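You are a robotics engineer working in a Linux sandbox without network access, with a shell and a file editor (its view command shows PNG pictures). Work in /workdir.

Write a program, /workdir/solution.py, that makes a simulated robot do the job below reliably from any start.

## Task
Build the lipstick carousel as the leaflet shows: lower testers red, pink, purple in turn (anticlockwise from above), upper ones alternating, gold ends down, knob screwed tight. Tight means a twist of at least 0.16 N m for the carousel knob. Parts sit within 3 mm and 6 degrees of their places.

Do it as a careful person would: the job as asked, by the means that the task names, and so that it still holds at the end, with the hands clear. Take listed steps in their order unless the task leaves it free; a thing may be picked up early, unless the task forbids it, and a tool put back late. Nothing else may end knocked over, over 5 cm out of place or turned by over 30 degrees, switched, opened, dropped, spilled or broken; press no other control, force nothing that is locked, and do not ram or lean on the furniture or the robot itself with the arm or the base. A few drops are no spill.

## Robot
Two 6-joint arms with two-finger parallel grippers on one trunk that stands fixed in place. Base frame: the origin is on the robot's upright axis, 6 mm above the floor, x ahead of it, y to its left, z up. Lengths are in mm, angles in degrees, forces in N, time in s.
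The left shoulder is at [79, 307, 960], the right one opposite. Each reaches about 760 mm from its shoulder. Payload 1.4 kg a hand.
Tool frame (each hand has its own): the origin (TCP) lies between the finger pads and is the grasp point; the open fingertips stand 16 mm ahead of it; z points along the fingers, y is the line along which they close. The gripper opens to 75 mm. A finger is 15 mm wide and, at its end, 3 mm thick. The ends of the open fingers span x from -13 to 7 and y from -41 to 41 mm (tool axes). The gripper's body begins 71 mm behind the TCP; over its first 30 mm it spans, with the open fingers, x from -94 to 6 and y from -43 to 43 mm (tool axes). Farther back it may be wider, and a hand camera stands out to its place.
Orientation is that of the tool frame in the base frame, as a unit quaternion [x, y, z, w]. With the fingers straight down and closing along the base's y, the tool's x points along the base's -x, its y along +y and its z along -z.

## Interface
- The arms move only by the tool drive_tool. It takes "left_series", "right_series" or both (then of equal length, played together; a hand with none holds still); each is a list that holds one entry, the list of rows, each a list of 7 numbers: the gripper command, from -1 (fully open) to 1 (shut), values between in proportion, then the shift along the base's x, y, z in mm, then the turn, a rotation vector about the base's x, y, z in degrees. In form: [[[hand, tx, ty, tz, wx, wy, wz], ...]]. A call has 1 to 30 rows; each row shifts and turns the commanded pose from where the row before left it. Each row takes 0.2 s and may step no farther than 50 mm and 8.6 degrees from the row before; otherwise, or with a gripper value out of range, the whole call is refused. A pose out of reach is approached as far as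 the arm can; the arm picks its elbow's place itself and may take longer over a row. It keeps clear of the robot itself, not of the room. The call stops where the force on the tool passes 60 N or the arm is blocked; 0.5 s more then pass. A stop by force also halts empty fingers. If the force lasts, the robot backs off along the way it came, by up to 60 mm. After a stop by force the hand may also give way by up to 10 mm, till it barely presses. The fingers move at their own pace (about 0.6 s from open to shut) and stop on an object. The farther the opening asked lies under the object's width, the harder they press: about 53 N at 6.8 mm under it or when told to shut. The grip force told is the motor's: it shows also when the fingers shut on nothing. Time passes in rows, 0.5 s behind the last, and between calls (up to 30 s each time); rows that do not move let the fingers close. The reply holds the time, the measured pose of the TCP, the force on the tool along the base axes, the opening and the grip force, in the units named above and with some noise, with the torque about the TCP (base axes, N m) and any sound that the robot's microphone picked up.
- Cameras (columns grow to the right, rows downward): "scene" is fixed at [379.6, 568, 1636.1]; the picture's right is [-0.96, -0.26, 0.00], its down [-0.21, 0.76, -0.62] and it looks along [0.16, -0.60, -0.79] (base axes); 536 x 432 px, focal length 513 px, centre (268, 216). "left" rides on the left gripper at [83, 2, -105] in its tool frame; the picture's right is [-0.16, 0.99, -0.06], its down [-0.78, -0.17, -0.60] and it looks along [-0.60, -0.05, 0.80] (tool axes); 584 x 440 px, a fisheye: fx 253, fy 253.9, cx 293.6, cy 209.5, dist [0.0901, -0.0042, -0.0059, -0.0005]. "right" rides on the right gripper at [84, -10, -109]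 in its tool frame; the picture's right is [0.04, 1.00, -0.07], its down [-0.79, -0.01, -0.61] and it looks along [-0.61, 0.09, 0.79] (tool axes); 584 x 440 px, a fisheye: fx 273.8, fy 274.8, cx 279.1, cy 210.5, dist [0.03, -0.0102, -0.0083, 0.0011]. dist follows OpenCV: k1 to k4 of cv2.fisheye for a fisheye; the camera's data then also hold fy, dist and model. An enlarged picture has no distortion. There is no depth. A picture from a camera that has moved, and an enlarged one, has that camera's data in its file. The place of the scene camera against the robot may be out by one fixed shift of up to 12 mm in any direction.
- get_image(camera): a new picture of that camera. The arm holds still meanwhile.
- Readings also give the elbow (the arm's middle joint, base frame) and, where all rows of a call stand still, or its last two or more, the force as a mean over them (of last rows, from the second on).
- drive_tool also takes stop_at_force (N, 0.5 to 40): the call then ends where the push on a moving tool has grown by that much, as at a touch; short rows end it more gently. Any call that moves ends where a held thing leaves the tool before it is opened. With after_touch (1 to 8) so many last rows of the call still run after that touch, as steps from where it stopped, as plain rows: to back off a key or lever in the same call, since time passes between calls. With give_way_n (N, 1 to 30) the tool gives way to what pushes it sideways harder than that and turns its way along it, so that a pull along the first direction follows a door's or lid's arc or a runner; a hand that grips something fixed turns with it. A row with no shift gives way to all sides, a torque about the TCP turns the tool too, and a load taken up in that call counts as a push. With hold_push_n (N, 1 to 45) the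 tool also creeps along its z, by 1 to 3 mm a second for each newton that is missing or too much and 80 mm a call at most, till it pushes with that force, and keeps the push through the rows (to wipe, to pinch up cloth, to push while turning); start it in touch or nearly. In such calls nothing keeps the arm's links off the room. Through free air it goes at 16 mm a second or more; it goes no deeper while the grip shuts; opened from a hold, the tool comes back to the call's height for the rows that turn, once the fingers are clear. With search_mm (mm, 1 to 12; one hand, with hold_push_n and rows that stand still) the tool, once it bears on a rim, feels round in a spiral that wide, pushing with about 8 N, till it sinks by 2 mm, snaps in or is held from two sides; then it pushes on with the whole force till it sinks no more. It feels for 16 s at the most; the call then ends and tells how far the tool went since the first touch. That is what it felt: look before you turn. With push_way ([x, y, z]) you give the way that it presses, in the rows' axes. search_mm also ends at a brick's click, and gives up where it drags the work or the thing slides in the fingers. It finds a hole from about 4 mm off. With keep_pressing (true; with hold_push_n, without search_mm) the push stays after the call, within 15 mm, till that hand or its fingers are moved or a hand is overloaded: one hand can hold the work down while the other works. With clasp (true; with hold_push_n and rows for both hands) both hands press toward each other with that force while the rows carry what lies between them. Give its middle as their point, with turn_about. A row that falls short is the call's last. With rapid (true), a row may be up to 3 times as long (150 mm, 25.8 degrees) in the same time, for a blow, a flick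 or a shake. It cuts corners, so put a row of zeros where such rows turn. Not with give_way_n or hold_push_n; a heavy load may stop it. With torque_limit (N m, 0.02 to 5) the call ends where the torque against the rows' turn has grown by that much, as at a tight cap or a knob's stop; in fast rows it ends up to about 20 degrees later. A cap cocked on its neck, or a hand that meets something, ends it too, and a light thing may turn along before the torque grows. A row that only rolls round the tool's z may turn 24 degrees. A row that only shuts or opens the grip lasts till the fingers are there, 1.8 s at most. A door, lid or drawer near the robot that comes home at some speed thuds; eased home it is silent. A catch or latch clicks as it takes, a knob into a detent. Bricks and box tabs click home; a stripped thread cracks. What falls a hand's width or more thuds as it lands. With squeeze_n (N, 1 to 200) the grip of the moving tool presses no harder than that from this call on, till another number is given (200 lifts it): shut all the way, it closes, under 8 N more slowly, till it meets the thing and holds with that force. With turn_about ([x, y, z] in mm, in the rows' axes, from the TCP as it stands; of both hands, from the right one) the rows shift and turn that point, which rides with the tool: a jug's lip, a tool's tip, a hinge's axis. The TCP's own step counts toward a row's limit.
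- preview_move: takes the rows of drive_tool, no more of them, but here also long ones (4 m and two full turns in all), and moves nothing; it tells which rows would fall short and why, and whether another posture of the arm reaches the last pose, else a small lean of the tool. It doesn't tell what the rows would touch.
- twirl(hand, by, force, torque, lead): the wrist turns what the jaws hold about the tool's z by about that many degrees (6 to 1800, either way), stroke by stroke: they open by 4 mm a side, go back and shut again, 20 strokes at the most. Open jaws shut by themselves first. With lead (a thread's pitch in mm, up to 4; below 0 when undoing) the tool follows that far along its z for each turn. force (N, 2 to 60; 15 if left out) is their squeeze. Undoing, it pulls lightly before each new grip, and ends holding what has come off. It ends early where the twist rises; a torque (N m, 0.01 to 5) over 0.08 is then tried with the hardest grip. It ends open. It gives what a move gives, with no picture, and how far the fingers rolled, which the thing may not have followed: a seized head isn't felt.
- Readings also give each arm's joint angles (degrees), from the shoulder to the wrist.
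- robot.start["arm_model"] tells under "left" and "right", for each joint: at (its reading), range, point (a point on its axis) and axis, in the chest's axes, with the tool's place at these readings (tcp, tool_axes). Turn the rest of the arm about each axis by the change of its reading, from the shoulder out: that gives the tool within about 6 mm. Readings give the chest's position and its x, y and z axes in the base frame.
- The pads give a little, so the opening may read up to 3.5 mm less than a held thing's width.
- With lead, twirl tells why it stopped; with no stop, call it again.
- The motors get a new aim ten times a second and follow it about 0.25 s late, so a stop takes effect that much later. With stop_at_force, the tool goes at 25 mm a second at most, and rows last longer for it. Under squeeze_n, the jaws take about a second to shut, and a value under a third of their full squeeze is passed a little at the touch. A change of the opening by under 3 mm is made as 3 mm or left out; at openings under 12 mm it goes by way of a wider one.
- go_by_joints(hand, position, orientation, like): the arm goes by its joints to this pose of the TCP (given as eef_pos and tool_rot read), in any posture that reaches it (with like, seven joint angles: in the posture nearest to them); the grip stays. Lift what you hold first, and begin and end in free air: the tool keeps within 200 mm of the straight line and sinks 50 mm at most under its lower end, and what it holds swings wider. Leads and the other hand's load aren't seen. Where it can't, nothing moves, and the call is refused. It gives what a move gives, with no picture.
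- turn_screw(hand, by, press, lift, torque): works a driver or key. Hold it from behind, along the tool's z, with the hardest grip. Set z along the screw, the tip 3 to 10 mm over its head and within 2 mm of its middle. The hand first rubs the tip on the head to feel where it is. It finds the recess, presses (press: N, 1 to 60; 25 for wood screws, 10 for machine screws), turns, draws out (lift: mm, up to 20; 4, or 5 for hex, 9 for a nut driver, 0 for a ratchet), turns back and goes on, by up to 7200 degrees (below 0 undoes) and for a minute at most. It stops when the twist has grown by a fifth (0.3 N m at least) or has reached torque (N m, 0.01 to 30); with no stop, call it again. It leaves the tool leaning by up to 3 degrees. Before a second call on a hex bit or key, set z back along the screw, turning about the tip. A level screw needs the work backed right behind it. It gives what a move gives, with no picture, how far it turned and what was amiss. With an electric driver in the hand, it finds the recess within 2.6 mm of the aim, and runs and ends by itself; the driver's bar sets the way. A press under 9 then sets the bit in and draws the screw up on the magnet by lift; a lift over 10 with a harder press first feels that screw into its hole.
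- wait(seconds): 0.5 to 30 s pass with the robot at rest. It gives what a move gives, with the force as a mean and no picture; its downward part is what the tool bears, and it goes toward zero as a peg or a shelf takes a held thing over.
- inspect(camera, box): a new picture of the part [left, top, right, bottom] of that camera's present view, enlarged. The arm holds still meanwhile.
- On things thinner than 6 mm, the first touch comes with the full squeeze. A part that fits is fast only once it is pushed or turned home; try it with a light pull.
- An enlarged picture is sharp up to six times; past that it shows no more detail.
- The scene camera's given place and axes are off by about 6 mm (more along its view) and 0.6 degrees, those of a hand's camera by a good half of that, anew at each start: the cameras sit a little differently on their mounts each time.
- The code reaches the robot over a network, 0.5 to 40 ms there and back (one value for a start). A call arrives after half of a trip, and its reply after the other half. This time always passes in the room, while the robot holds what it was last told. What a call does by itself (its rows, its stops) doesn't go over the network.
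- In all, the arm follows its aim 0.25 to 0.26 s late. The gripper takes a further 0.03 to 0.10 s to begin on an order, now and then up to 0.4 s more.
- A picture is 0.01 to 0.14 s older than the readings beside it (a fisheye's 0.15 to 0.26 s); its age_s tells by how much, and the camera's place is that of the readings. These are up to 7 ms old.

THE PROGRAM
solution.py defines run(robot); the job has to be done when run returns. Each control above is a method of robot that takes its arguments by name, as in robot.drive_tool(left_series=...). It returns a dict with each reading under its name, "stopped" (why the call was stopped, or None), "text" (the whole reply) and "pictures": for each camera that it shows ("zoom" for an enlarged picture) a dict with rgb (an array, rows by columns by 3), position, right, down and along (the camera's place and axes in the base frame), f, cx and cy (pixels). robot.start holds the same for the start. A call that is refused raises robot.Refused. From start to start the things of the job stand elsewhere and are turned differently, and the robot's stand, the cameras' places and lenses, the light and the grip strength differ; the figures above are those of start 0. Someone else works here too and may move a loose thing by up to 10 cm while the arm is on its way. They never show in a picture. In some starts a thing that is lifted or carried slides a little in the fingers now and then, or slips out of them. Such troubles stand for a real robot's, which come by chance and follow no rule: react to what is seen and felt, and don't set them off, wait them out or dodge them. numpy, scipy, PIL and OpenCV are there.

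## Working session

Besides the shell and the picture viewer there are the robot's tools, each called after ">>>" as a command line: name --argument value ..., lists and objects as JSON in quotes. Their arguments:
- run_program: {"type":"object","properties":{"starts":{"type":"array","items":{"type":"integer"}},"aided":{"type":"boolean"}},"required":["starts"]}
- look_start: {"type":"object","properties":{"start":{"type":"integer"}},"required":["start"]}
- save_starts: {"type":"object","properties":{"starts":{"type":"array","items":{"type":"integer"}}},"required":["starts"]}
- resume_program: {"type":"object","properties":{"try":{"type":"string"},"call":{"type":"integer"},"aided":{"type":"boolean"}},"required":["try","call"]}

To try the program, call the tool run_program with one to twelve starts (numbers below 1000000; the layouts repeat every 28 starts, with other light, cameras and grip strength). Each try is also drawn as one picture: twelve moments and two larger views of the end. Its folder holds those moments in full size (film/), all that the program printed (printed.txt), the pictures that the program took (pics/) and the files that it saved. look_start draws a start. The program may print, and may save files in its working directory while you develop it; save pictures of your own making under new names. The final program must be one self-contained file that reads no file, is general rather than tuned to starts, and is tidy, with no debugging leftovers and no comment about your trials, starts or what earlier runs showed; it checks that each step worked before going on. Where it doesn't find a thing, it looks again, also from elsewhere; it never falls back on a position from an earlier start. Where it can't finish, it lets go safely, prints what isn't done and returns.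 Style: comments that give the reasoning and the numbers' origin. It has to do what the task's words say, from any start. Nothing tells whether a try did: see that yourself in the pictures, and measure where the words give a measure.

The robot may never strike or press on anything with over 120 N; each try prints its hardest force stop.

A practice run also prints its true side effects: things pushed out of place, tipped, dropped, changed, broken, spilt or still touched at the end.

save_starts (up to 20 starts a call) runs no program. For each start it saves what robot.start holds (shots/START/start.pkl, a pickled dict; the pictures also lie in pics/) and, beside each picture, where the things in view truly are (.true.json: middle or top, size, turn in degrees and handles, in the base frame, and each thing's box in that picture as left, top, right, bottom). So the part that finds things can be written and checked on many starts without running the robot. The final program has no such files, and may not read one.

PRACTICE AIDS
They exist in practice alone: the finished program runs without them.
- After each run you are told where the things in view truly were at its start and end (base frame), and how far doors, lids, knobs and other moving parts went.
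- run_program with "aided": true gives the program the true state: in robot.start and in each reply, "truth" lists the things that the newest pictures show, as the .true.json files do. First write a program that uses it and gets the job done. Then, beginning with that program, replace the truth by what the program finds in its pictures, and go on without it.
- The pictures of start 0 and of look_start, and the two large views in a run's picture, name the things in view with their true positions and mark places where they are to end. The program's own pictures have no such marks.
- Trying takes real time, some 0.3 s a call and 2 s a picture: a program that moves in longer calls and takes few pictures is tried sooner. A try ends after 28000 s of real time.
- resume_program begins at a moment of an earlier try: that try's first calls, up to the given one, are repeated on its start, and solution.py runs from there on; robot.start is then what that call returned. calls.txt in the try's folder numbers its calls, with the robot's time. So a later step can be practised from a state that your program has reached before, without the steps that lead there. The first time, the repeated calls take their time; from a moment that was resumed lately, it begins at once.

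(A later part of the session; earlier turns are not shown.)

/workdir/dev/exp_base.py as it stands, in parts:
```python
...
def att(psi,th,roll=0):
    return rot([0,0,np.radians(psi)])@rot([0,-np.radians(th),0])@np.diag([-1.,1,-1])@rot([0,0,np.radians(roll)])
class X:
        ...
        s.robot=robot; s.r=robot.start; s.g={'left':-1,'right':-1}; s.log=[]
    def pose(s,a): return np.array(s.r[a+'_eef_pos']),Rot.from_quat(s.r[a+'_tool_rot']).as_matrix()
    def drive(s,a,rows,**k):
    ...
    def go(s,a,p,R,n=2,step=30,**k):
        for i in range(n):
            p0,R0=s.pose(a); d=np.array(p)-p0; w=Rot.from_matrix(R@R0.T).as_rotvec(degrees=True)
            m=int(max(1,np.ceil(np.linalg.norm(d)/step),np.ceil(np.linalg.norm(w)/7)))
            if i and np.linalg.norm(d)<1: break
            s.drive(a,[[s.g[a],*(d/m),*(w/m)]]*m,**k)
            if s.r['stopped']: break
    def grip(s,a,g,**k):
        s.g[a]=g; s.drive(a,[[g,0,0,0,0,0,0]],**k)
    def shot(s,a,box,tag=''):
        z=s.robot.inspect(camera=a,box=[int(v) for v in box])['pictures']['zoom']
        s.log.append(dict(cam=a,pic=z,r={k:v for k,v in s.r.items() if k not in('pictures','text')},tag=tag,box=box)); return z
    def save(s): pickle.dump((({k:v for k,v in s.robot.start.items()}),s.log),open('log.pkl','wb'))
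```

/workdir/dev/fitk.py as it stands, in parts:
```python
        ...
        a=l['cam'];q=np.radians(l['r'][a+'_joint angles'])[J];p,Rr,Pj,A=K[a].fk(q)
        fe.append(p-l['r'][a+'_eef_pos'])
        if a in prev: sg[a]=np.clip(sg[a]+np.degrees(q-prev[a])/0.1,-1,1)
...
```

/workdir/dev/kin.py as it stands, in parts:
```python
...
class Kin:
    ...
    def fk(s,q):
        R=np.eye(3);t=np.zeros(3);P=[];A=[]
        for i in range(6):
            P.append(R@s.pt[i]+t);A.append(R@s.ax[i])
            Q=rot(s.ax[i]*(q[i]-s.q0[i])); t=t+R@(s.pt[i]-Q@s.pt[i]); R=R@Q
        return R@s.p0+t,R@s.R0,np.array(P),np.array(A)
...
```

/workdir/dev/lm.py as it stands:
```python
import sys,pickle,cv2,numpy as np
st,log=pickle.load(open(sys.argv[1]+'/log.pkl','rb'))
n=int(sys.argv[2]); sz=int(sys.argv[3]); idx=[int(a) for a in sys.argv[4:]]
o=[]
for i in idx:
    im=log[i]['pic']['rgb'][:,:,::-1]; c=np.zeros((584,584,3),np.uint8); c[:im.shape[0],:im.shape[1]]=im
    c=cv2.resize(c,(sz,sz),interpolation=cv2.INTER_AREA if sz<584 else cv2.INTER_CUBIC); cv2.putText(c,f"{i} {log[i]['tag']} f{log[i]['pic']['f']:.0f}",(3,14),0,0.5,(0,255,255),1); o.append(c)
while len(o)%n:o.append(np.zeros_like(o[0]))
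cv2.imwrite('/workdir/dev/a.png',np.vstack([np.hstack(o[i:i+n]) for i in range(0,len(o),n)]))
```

```bash
cd /workdir; cat dev/exp_base.py > solution.py; cat >> solution.py <<'E'
def proj(p,X):
    d=np.array(X)-p['position']; z=d@p['along']
    return np.array([p['cx']+p['f']*(d@p['right'])/z,p['cy']+p['f']*(d@p['down'])/z])
def run(robot):
    x=X(robot); T=robot.start['truth']; sc=robot.start['pictures']['scene']
    a='right'
    p=np.array([400,-250,1000.])
    def shots(tag):
        pp,R=x.pose(a)
        for c,w in(([-20,0,-110],170),([-30,0,-30],75),([85,0,-110],45)):
            u,v=proj(sc,pp+R@c); x.shot('scene',[max(0,u-w),max(0,v-w*.8),min(535,u+w),min(431,v+w*.8)],tag)
    y=p+[30,0,60]-sc['position'];y/=np.linalg.norm(y); xx=np.array([-1.,0,-0.3]);xx-=y*(xx@y);xx/=np.linalg.norm(xx)
    x.go(a,p,np.c_[xx,y,np.cross(xx,y)]); x.grip(a,0.2); shots('side')
    x.go(a,p,att(0,10))
    xx=-y; yy=np.array([-1.,0,-0.3]);yy-=xx*(xx@yy);yy/=np.linalg.norm(yy)
    x.go(a,p,np.c_[xx,yy,np.cross(xx,yy)]); shots('front'); x.grip(a,-1); shots('front')
    x.go(a,[330,-330,950],att(0,30))
    # reach
    for th in (45,50,55,65):
        for r in range(660,750,10):
            p0,R0=x.pose(a); d=np.array([60+r,-300,755])-p0; w=Rot.from_matrix(att(0,th)@R0.T).as_rotvec(degrees=True)
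            t=robot.preview_move(right_series=[[[-1,*map(float,d),*map(float,w)]]])['text']
            if r==660: print(t)
            if 'mm' in t or 'short' in t: print(th,r,t); break
    tz=744
    def close(a,c,views,tag,box=[200,100,380,280]):
        for psi,th,d,z in views:
            h=np.radians(psi); x.go(a,[c[0]-d*np.cos(h),c[1]-d*np.sin(h),tz+z],att(psi,th)); x.shot(a,box,tag); x.shot(a,[130,30,450,330],'wide')
    close(a,(447,-329),[(0,30,40,100),(0,55,40,50)],'tester',[170,80,410,320])
    x.go(a,[400,-329,900],att(0,45));x.go(a,[620,-300,900],att(30,45))
    close(a,(589,-202),[(70,45,40,80),(70,50,40,35)],'drum')
    close(a,(690,-175),[(35,50,45,70),(35,52,45,35)],'knob')
    x.go(a,[620,-300,900],att(30,45));x.go(a,[330,-330,950],att(0,30))
    close(a,(501,-6),[(35,50,30,225)],'tip',[230,150,350,270])
    close(a,(501,-6),[(0,50,130,120),(0,50,130,40)],'foot',[130,30,450,330])
    x.go(a,[330,-50,950],att(0,30));x.go(a,[330,-330,950],att(0,30))
    a='left'
    close(a,(432,227),[(0,10,10,110),(0,30,50,90),(0,50,90,45)],'small',[160,70,420,300])
    x.go(a,[350,300,900],att(0,30));x.go(a,[560,430,900],att(-50,40))
    close(a,(607,351),[(-60,35,25,50),(-60,48,35,28)],'ring')
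    x.go(a,[560,430,850],att(-50,40));x.go(a,[480,380,850],att(-40,30))
    close(a,(538,321),[(-40,30,25,80),(-40,50,35,35)],'spacer')
    x.go(a,[480,380,900],att(-40,30))
    close(a,(625,235),[(0,30,30,110),(-25,45,70,120)],'large',[160,30,420,290])
    x.save()
E
```

```text
(no output)
```

>>> run_program --starts '[4]' --aided true

```text
start 4: the program ran to its end; ended at 85 s after 135 calls; force stops 0; side effects: none; picture: runs/007_start4/film.png
truly, at the start (base frame, mm): carousel foot middle [501.0, -6.0, 860.0], turned -83.0 degrees; thrust ring middle [664.0, 50.0, 748.0], turned -90.0 degrees; thrust ring middle [607.0, 351.0, 748.0], turned -60.0 degrees; large carousel plate middle [625.0, 235.0, 763.0], turned -91.0 degrees; spacer tube middle [538.0, 321.0, 770.0], turned -87.0 degrees; small carousel plate middle [432.0, 227.0, 763.0], turned -89.0 degrees; sign drum middle [589.0, -202.0, 768.0], turned -74.0 degrees; red lipstick tester middle [446.0, -284.0, 785.0], turned -175.0 degrees; pink lipstick tester middle [495.0, -238.0, 785.0], turned -171.0 degrees; purple lipstick tester middle [444.0, -149.0, 785.0], turned 0.0 degrees; red lipstick tester middle [493.0, -148.0, 785.0], turned -155.0 degrees; pink lipstick tester middle [445.0, -194.0, 785.0], turned -152.0 degrees; purple lipstick tester middle [497.0, -328.0, 785.0], turned 179.0 degrees; orange lipstick tester middle [494.0, -193.0, 785.0], turned 114.0 degrees; brown lipstick tester middle [445.0, -239.0, 785.0], turned -62.0 degrees; orange lipstick tester middle [447.0, -329.0, 785.0], turned 145.0 degrees
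truly, at the end (base frame, mm): carousel foot middle [501.0, -6.0, 860.0], turned -83.0 degrees; thrust ring middle [664.0, 50.0, 748.0], turned -90.0 degrees; thrust ring middle [607.0, 351.0, 748.0], turned -60.0 degrees; large carousel plate middle [625.0, 235.0, 763.0], turned -91.0 degrees; spacer tube middle [538.0, 321.0, 770.0], turned -87.0 degrees; small carousel plate middle [432.0, 227.0, 763.0], turned -89.0 degrees; sign drum middle [643.0, -215.0, 768.0], turned -105.0 degrees; red lipstick tester middle [446.0, -284.0, 785.0], turned -175.0 degrees; pink lipstick tester middle [495.0, -238.0, 785.0], turned -171.0 degrees; purple lipstick tester middle [444.0, -149.0, 785.0], turned 0.0 degrees; red lipstick tester middle [493.0, -148.0, 785.0], turned -155.0 degrees; pink lipstick tester middle [445.0, -194.0, 785.0], turned -152.0 degrees; purple lipstick tester middle [497.0, -328.0, 785.0], turned 179.0 degrees; orange lipstick tester middle [494.0, -193.0, 785.0], turned 114.0 degrees; brown lipstick tester middle [445.0, -239.0, 785.0], turned -62.0 degrees; orange lipstick tester middle [447.0, -329.0, 785.0], turned 145.0 degrees
every row is in reach
45 680 right hand would fall short: row 1 (row 1: the arm is stretched; short by 6.0 mm and 0.0 degrees; no clear posture reaches the last pose from here; it does with the tool turned by [0.0, -30.0, 0.0] degrees about the base axes)
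every row is in reach
50 700 right hand would fall short: row 1 (row 1: the arm is stretched; short by 11.0 mm and 0.0 degrees; no clear posture reaches the last pose from here; it does with the tool turned by [0.0, -30.0, 0.0] degrees about the base axes)
every row is in reach
55 710 right hand would fall short: row 1 (row 1: the arm is stretched; short by 4.0 mm and 0.0 degrees; no clear posture reaches the last pose from here; it does with the tool turned by [0.0, -30.0, 0.0] degrees about the base axes)
every row is in reach
65 740 right hand would fall short: row 1 (row 1: the arm is stretched; short by 10.0 mm and 1.0 degrees; no clear posture reaches the last pose from here)
```

```bash
cd /workdir; cat runs/007_start4/printed.txt | cut -c1-400; cat > dev/t2.py <<'E'
import pickle,cv2,numpy as np
from kin import *
st,log=pickle.load(open('../runs/007_start4/log.pkl','rb'))
K=Kin(st,'right');o=[]
for i in (0,1,2,3,4,6):
    l=log[i];p=l['pic'];q=np.radians(l['r']['right_joint angles'])[J]+np.radians([-1.18,0.73+.35,-0.38,1.63+.2,0.94,-2.9])
    pp,R,_,_=K.fk(q)
    cen,w={0:((-20,-110),170),1:((-30,-35),75),2:((85,-110),45)}[i%3]
    n=660;g=(np.arange(n)-n/2)/n*2*w
    if l['tag']=='front': cen=(0,cen[1])
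    A,B=np.meshgrid(cen[0]+g,cen[1]+g)
    X=pp+A[...,None]*R[:,0 if l['tag']=='side' else 1]+B[...,None]*R[:,2]+(-15*R[:,1] if l['tag']=='side' else 0)
    d=X-p['position'];z=d@p['along']
    im=cv2.remap(p['rgb'][:,:,::-1].copy(),(p['cx']+p['f']*(d@p['right'])/z).astype('f'),(p['cy']+p['f']*(d@p['down'])/z).astype('f'),cv2.INTER_CUBIC)
    im=(255*(im/255)**0.6).astype(np.uint8);st_=20 if w>100 else 10
    ov=im.copy()
    for v in range(-300,300,st_):
        u=int((v-cen[0])/2/w*n+n/2);cv2.line(ov,(u,0),(u,n),(0,255,255));cv2.putText(im,str(v),(u-12,10),0,0.35,(0,0,255))
        u=int((v-cen[1])/2/w*n+n/2);cv2.line(ov,(0,u),(n,u),(0,255,255));cv2.putText(im,str(v),(0,u),0,0.35,(0,0,255))
    o.append(cv2.addWeighted(im,.8,ov,.2,0))
cv2.imwrite('a.png',np.vstack([np.hstack(o[:3]),np.hstack(o[3:])]))
print([(i,l['tag']) for i,l in enumerate(log) if l['tag']!='wide'])
E
cd dev; python3 t2.py
```

```text
every row is in reach
45 680 right hand would fall short: row 1 (row 1: the arm is stretched; short by 6.0 mm and 0.0 degrees; no clear posture reaches the last pose from here; it does with the tool turned by [0.0, -30.0, 0.0] degrees about the base axes)
every row is in reach
50 700 right hand would fall short: row 1 (row 1: the arm is stretched; short by 11.0 mm and 0.0 degrees; no clear posture reaches the last pose from here; it does with the tool turned by [0.0, -30.0, 0.0] degrees about the base axes)
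every row is in reach
55 710 right hand would fall short: row 1 (row 1: the arm is stretched; short by 4.0 mm and 0.0 degrees; no clear posture reaches the last pose from here; it does with the tool turned by [0.0, -30.0, 0.0] degrees about the base axes)
every row is in reach
65 740 right hand would fall short: row 1 (row 1: the arm is stretched; short by 10.0 mm and 1.0 degrees; no clear posture reaches the last pose from here)
[(0, 'side'), (1, 'side'), (2, 'side'), (3, 'front'), (4, 'front'), (5, 'front'), (6, 'front'), (7, 'front'), (8, 'front'), (9, 'tester'), (11, 'tester'), (13, 'drum'), (15, 'drum'), (17, 'knob'), (19, 'knob'), (21, 'tip'), (23, 'foot'), (25, 'foot'), (27, 'small'), (29, 'small'), (31, 'small'), (33, 'ring'), (35, 'ring'), (37, 'spacer'), (39, 'spacer'), (41, 'large'), (43, 'large')]
```

View /workdir/dev/a.png

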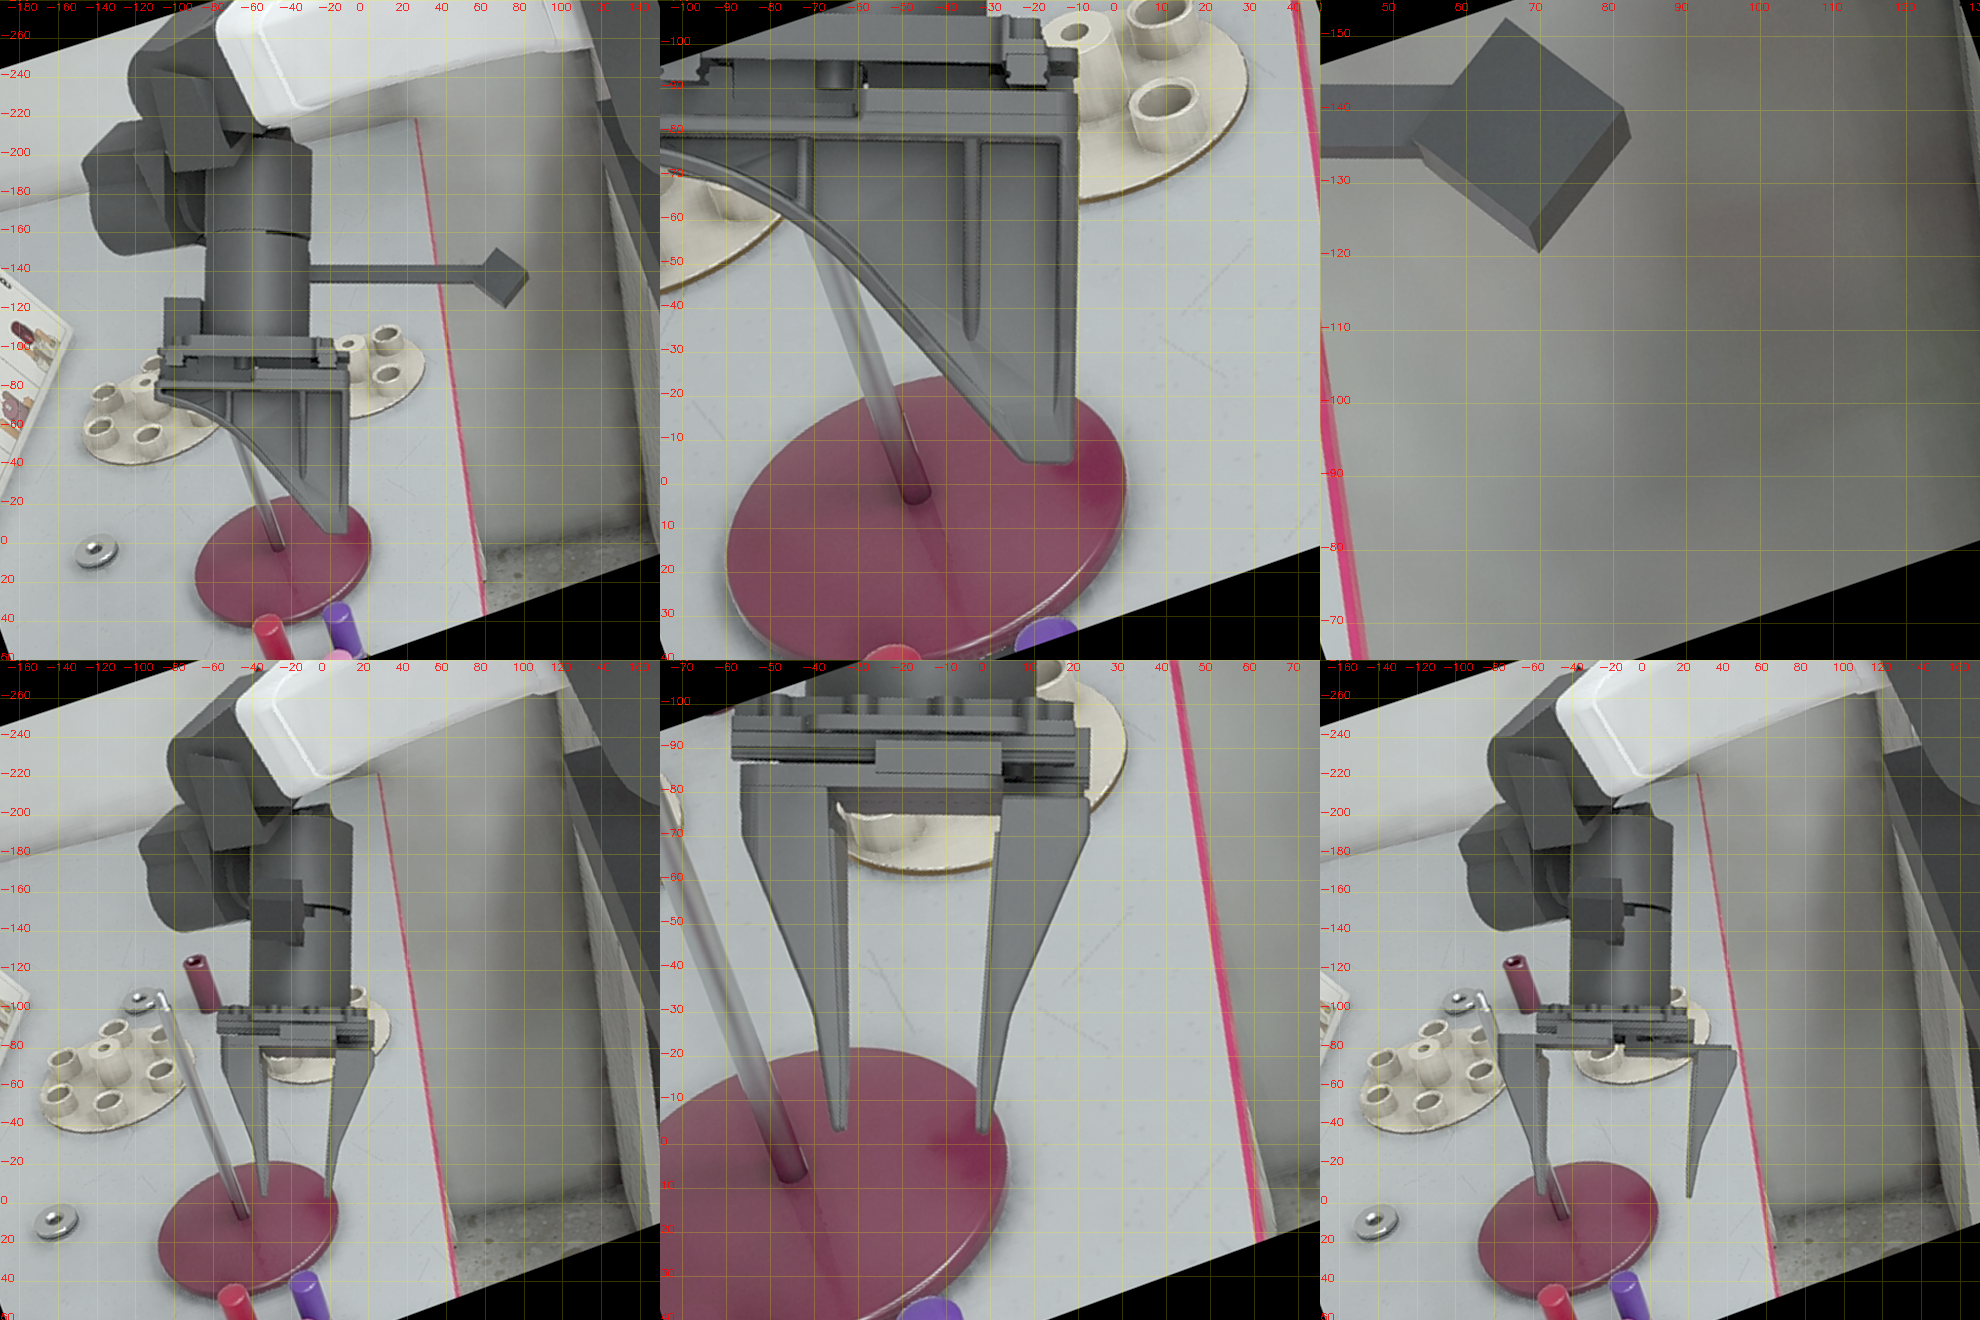

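```bash
cd /workdir; python3 dev/lm.py runs/007_start4 4 480 11 13 15 19 21 25 27 31 33 35 39 41
```

```text
(no output)
```

View /workdir/dev/a.png

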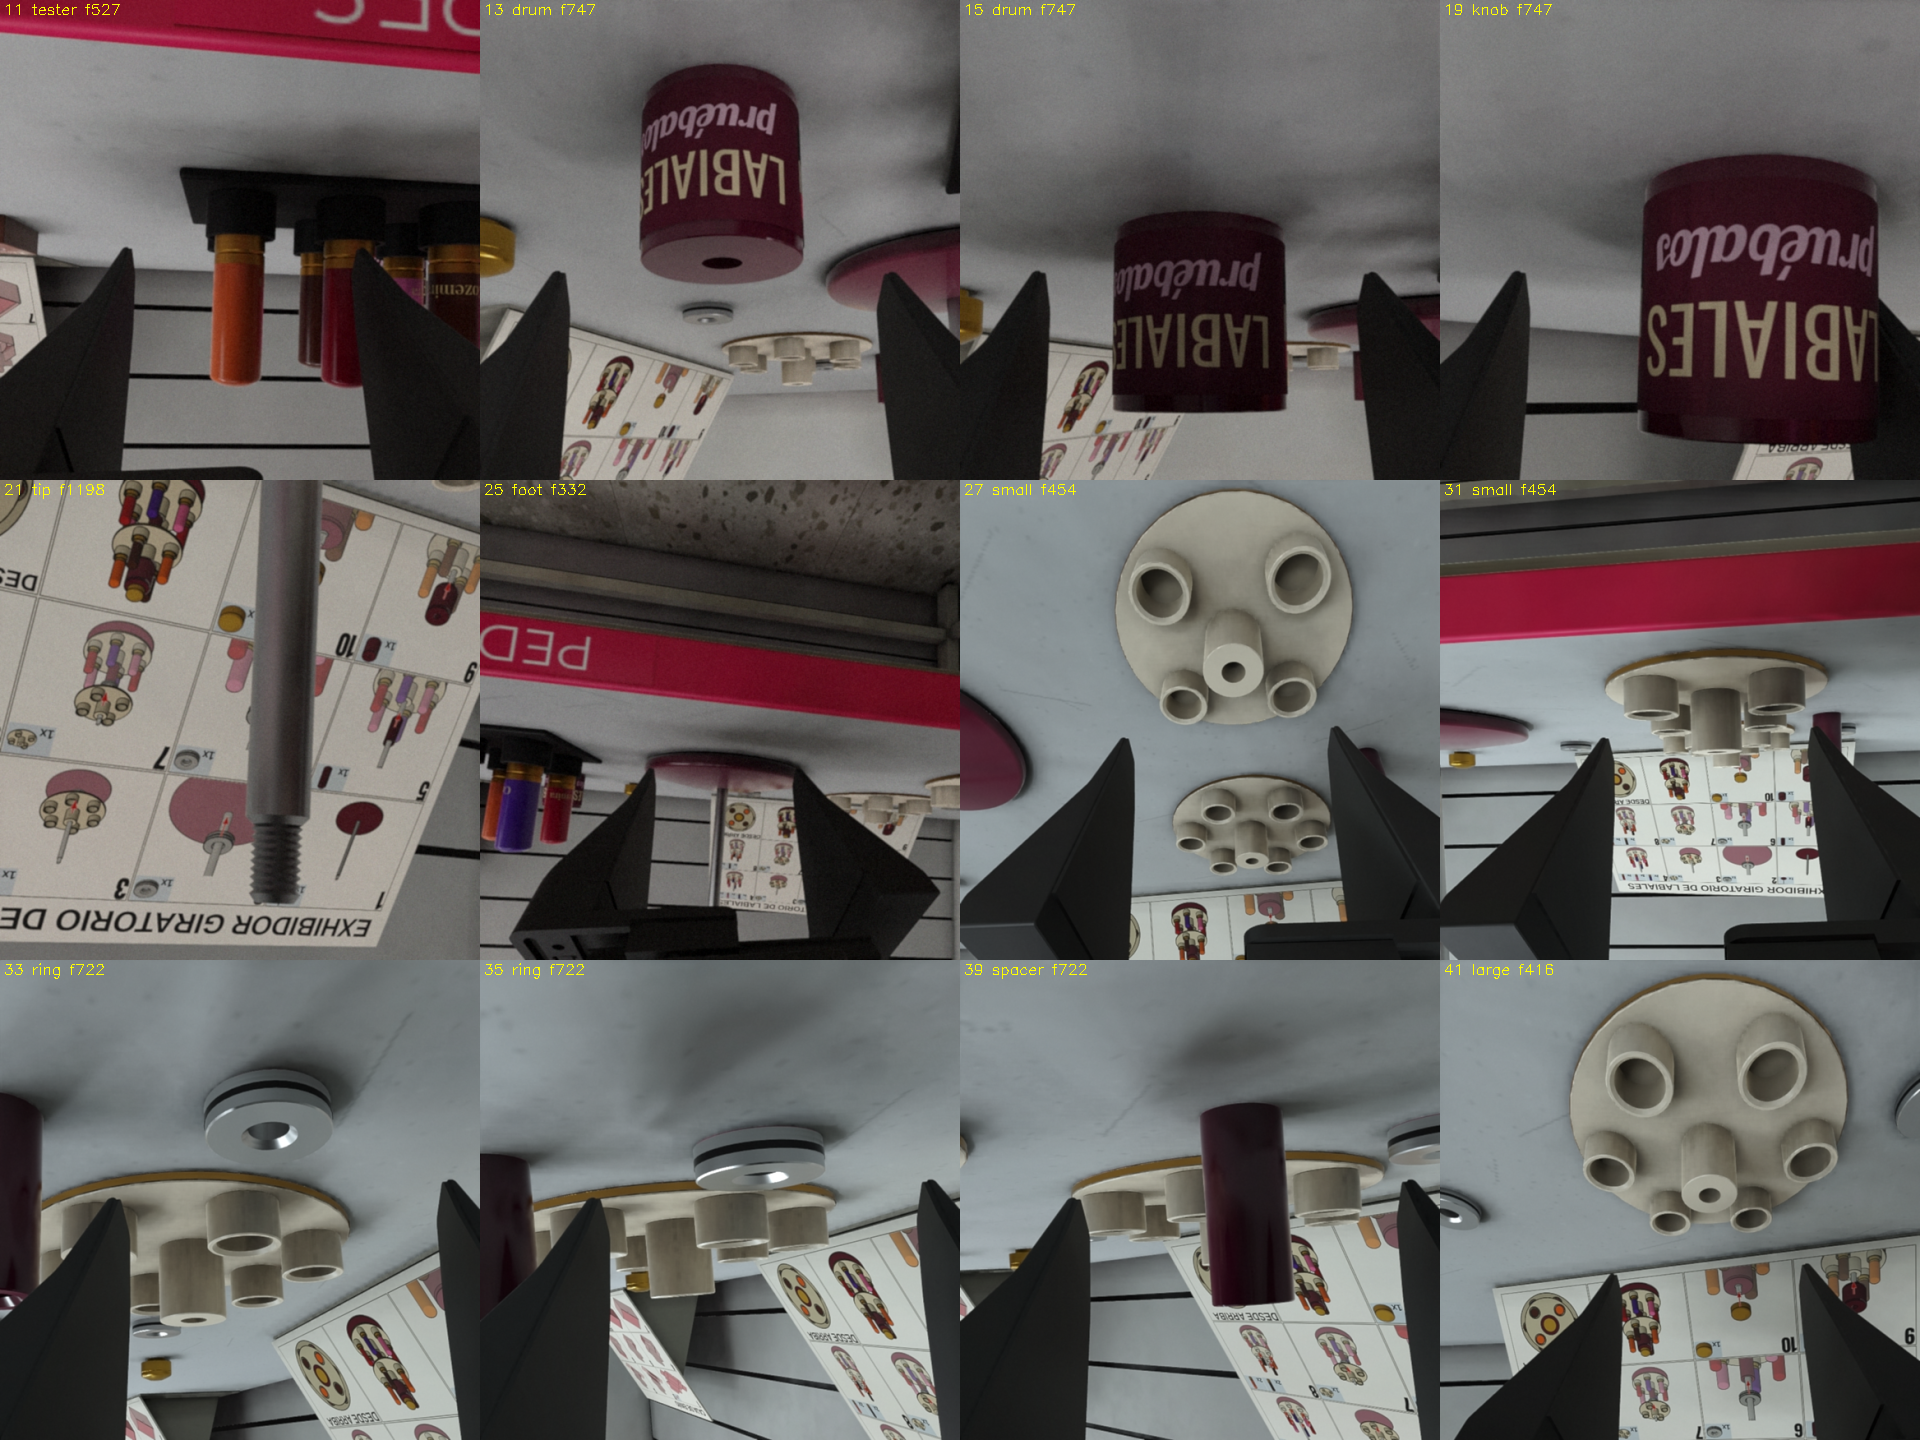

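```bash
mkdir -p /workdir/src; cd /workdir/src; cat > 00_head.py <<'E'
"""Builds the lipstick carousel with two soft arms, guided by the hand cameras.

The leaflet's order: thrust ring, large plate, six testers, spacer tube, thrust
ring, small plate, four testers, sign drum, knob.

The arms' readings are several degrees off, far more than the fits allow.  So
the program first calibrates both arms on the carousel's foot, then finds every
part by matching its outline, and steers each grip and each fit by what the
cameras show: one hand works while the other looks on from the side.

Units are mm, degrees (radians where said), N and s; places are in the base frame.
"""
import itertools

import cv2
import numpy as np
from scipy import ndimage
from scipy.optimize import linear_sum_assignment
from scipy.spatial.transform import Rotation

UP = np.array([0.0, 0.0, 1.0])


class Trouble(Exception):
    """A step did not work out; the caller may try it anew."""


# --------------------------------------------------------------------------
# Geometry
# --------------------------------------------------------------------------

def norm(v):
    return np.linalg.norm(v, axis=-1)


def unit(v):
    v = np.asarray(v, float)
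    return v / np.maximum(norm(v), 1e-9)[..., None]


def turn(degrees):
    """Matrix of a rotation vector."""
    return cv2.Rodrigues(np.radians(np.asarray(degrees, float)))[0]


def turn_of(matrix):
    """Rotation vector of a matrix."""
    return Rotation.from_matrix(matrix).as_rotvec(degrees=True)


def turn_onto(a, b):
    """The shortest rotation vector that takes direction a to direction b."""
    axis = np.cross(a, b)
    return unit(axis) * np.degrees(np.arctan2(norm(axis), np.dot(a, b)))


def level(heading):
    """The level unit vector of a heading."""
    return np.array([np.cos(np.radians(heading)), np.sin(np.radians(heading)), 0.0])


def bearing(v):
    return np.degrees(np.arctan2(v[1], v[0]))


def wrap(angle, period=360.0):
    return (angle + period / 2) % period - period / 2


def attitude(heading, tilt, roll=0.0):
    """Tool axes with the fingers tilted from straight down toward a heading.

    Without roll the jaws close along a level line and the camera hangs under the hand.
    """
    return turn([0, 0, heading]) @ turn([0, -tilt, 0]) @ np.diag([-1.0, 1.0, -1.0]) @ turn([0, 0, roll])


def heading_of(axes):
    return wrap(bearing(axes[:, 1]) - 90.0)


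def tilt_of(axes):
    return np.degrees(np.arctan2(-axes[2, 0], -axes[2, 2]))


class Pose:
    """A place p and axes R."""

    def __init__(self, p, R=None):
        self.p = np.array(p, float)
        self.R = np.eye(3) if R is None else np.array(R, float)

    def __matmul__(self, other):
        return Pose(self.p + self.R @ other.p, self.R @ other.R)

    def inverse(self):
        return Pose(-self.R.T @ self.p, self.R.T)

    def out(self, points):
        """Own coordinates to outer ones."""
        return np.asarray(points, float) @ self.R.T + self.p

    def into(self, points):
        """Outer coordinates to own ones."""
        return (np.asarray(points, float) - self.p) @ self.R

    def shifted(self, by):
        return Pose(self.p + by, self.R)

    def turned(self, by, about):
        Q = turn(by)
        return Pose(about + Q @ (self.p - about), Q @ self.R)

    def plus(self, step):
        """Shifted by step[:3] and turned by step[3:] about its own origin."""
        return Pose(self.p + step[:3], turn(step[3:]) @ self.R)

    def minus(self, other):
        return np.r_[self.p - other.p, turn_of(self.R @ other.R.T)]

    def toward(self, other, share):
        return self.plus(share * other.minus(self))


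E
cat > 10_kin.py <<'E'
# --------------------------------------------------------------------------
# An arm's kinematics, and how far its readings are from the truth
# --------------------------------------------------------------------------

JOINTS = [0, 1, 3, 4, 5, 6]      # the third of the seven listed joints is a dummy

# The unknowns of one arm, with their usual values and spreads: six joint offsets
# (the brief's 2 to 6 degrees, mostly in the wrist), sag in degrees per N m of the
# two big joints and of two wrist joints, half the play of the first joint, the
# camera's seat on its bracket (the brief's 3 mm and 0.35 degrees), and the seat
# of the whole arm.
ERROR_MEAN = np.r_[np.zeros(6), 0.07, 0.02, 0.35, 0.9, 0.12, np.zeros(12)]
ERROR_SPREAD = np.r_[1.5, 1.0, 1.0, 3.0, 2.0, 3.0, 0.03, 0.03, 0.2, 0.3, 0.04,
                     [3.0] * 3, [0.35] * 3, [0.7] * 3, [0.15] * 3]
MOUNT = slice(11, 17)


class Reading:
    """What one arm reads at one moment, and to which side its first joint's play lies."""

    def __init__(self, pose, joints, play, opening):
        self.pose, self.joints, self.play, self.opening = pose, joints, play, opening


class Kinematics:
    def __init__(self, start, side):
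        model, chest = start["arm_model"][side], np.array(start["chest position"])
        self.zero = np.array(model["at"])[JOINTS]
        self.limits = np.array(model["range"])[JOINTS]
        self.points = np.array(model["point"])[JOINTS] + chest
        self.axes = unit(np.array(model["axis"])[JOINTS])
        self.tool = Pose(np.array(model["tcp"]) + chest, turn(turn_of(np.array(model["tool_axes"]).T)))
        self.shoulder = self.points[0]
        # The elbow is kept 8 degrees short of straight; that costs only 1.3 mm of reach.
        upper, fore = self.points[2] - self.points[1], self.points[3] - self.points[2]
        self.limits[2, 0] = self.zero[2] - norm(turn_onto(upper, fore)) + 8.0
        self.errors = ERROR_MEAN.copy()

    def forward(self, joints):
        """The tool's pose, and a point and the axis of each joint."""
        R, t = np.eye(3), np.zeros(3)
        points, axes = np.empty((6, 3)), np.empty((6, 3))
        for i, (point, axis) in enumerate(zip(self.points, self.axes)):
            points[i], axes[i] = R @ point + t, R @ axis
            R = R @ turn(axis * (joints[i] - self.zero[i]))
            t = points[i] - R @ point
        return Pose(t, R) @ self.tool, points, axes

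    def slips(self, joints, play, errors):
        """True minus read joint angles."""
        tool, points, axes = self.forward(joints)
        # Rough link masses (kg) are enough: the fitted sag takes up their scale.
        masses = np.array([1.0, 1.0, 0.4, 0.4, 0.7])
        centres = np.array([(points[1] + points[2]) / 2, (points[2] + points[3]) / 2,
                            points[4], points[5], tool.out([-40, 0, -95])])
        slips = errors[:6].copy()
        for j in range(1, 5):
            lever = masses[j - 1:] @ (centres[j - 1:] - points[j])
            slips[j] += errors[5 + j] * 9.81e-3 * (axes[j, 1] * lever[0] - axes[j, 0] * lever[1])
        slips[0] -= errors[10] * play
        return slips

    def seat(self, errors):
        return Pose([0, 0, 0]).turned(errors[20:23], self.shoulder).shifted(errors[17:20])

    def truth(self, reading, errors=None):
        """Where the tool really is."""
        errors = self.errors if errors is None else errors
        true = self.forward(reading.joints + self.slips(reading.joints, reading.play, errors))[0]
        return self.seat(errors) @ true @ self.forward(reading.joints)[0].inverse() @ reading.pose

    def solve(self, goal, joints, slips=0.0, spare=0.0):
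        """Damped Newton steps to the joint readings for a pose; also tells how far it falls short."""
        weights = np.r_[1, 1, 1, 5, 5, 5]        # a degree counts like 5 mm
        for _ in range(30):
            tool, points, axes = self.forward(joints + slips)
            miss = goal.minus(tool) * weights
            if norm(miss) < 0.03:
                break
            J = np.vstack([np.radians(np.cross(axes, tool.p - points)).T, 5 * axes.T])
            step = np.linalg.solve(J.T @ J + 0.01 * np.eye(6), J.T @ miss)
            before, joints = joints, joints + step * min(1.0, 20.0 / np.abs(step).max())
            margin = spare * np.array([1, 1, 0, 1, 1, 1])
            joints = np.clip(joints, self.limits[:, 0] + margin, self.limits[:, 1] - margin)
            if np.abs(joints - before).max() < 0.002:
                break
        return joints, norm(miss)

    def inverse(self, goal, joints, play=0.0):
        """The joint readings at which the tool truly has a pose, and how far it falls short."""
        goal = self.seat(self.errors).inverse() @ goal
        for _ in range(2):
            joints, short = self.solve(goal, joints, self.slips(joints, play, self.errors), spare=2.0)
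        return joints, short


E
cd ../dev; cat > lib.py <<'E'
import glob,os,sys
_src=''.join(open(f).read() for f in sorted(glob.glob('/workdir/src/[0-9]*.py')))
open('/workdir/dev/_all.py','w').write(_src)
from _all import *
import _all as S
import pickle,json,time
np.set_printoptions(precision=2,suppress=True,linewidth=160)
def truth(s):
    T={}
    for c in('scene','left','right'):
        for t in json.load(open(f'/workdir/shots/{s}/pics/000_{c}.true.json'))['things']:
            T[(t['name'],tuple(t['centre']))]=t
    return list(T.values())
def mont(ims,n,path='/workdir/dev/a.png',sz=None):
    H=max(i.shape[0] for i in ims);W=max(i.shape[1] for i in ims);o=[]
    for i in ims:
        c=np.zeros((H,W,3),np.uint8);c[:i.shape[0],:i.shape[1]]=i
        if sz: c=cv2.resize(c,(sz,sz*H//W),interpolation=cv2.INTER_AREA)
        o.append(c)
    while len(o)%n:o.append(np.zeros_like(o[0]))
    cv2.imwrite(path,np.vstack([np.hstack(o[i:i+n]) for i in range(0,len(o),n)]))
E
cat > t3.py <<'E'
from lib import *
st,log=pickle.load(open('../runs/007_start4/log.pkl','rb'))
K={a:Kinematics(st,a) for a in('left','right')}
K['left'].errors[:17]=[1.11,.16,-.02,-2.1,-.99,-.47,.07,.02,.15,.87,.1,-1.91,-.48,.97,.36,0,0]
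K['right'].errors[:17]=[-1.18,.73,-.38,1.63,.94,-2.9,.06,0,.54,.74,.12,.41,1.31,3.18,.28,-.4,-.08]
s=146/140
def cam(l):
    a=l['cam'];r=l['r'];p=l['pic'];rd=Reading(Pose(r[a+'_eef_pos'],Rotation.from_quat(r[a+'_tool_rot']).as_matrix()),np.array(r[a+'_joint angles'])[JOINTS],0,75)
    c=rd.pose.inverse()@Pose(p['position'],np.c_[p['right'],p['down'],p['along']])
    return K[a].truth(rd)@c.plus(K[a].errors[MOUNT])
o=[]
def ortho(p,C,c,zc,w,top=False):
    n=480;g=(np.arange(n)-n/2)/n*2*w;A,B=np.meshgrid(g,-g);c=np.array([*c,743.6]);e=unit(np.cross(c-C.p,UP))
    X=c+s*(A[...,None]*e+zc*UP+B[...,None]*(np.cross(UP,e) if top else UP));d=C.into(X)
    im=cv2.remap(p['rgb'][:,:,::-1].copy(),(p['cx']+p['f']*d[...,0]/d[...,2]-.5).astype('f'),(p['cy']+p['f']*d[...,1]/d[...,2]-.5).astype('f'),cv2.INTER_CUBIC)
    im=(255*(im/255)**0.6).astype(np.uint8);ov=im.copy();st_=10 if w>30 else 5
    for v in range(-300,300,st_):
        u=int(v/2/w*n+n/2);cv2.line(ov,(u,0),(u,n),(0,255,255));cv2.putText(im,str(v),(u-9,10),0,0.33,(0,0,255))
        u=int(-(v-(0 if top else zc))/2/w*n+n/2);cv2.line(ov,(0,u),(n,u),(0,255,255));cv2.putText(im,str(v),(0,u),0,0.33,(0,0,255))
    o.append(cv2.addWeighted(im,.8,ov,.2,0))
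for i,c,zc,w,top in[(11,(447,-329),40,42,0),(15,(589,-202),24,30,0),(21,(501,-6),215,14,0),(25,(501,-6),10,80,0),(27,(432,227),19,65,1),(31,(432,227),19,65,0),(35,(607,351),5,20,0),(33,(607,351),9.3,22,1),(39,(538,321),25,30,0),(41,(625,235),19,75,1)]:
    ortho(log[i]['pic'],cam(log[i]),c,zc,w,top)
for n,c,zc,w in((12,None,8,25),(11,None,215,14)):
    p=json.load(open(f'../runs/004_start4/pics/0{n}_zoom.json'));p['rgb']=cv2.imread(f'../runs/004_start4/pics/0{n}_zoom.png')[:,:,::-1]
    o.append(cv2.resize((255*(p['rgb'][:,52:484,::-1]/255)**.6).astype(np.uint8),(480,480)))
mont(o,4)
E
python3 t3.py
```

```text
(no output)
```

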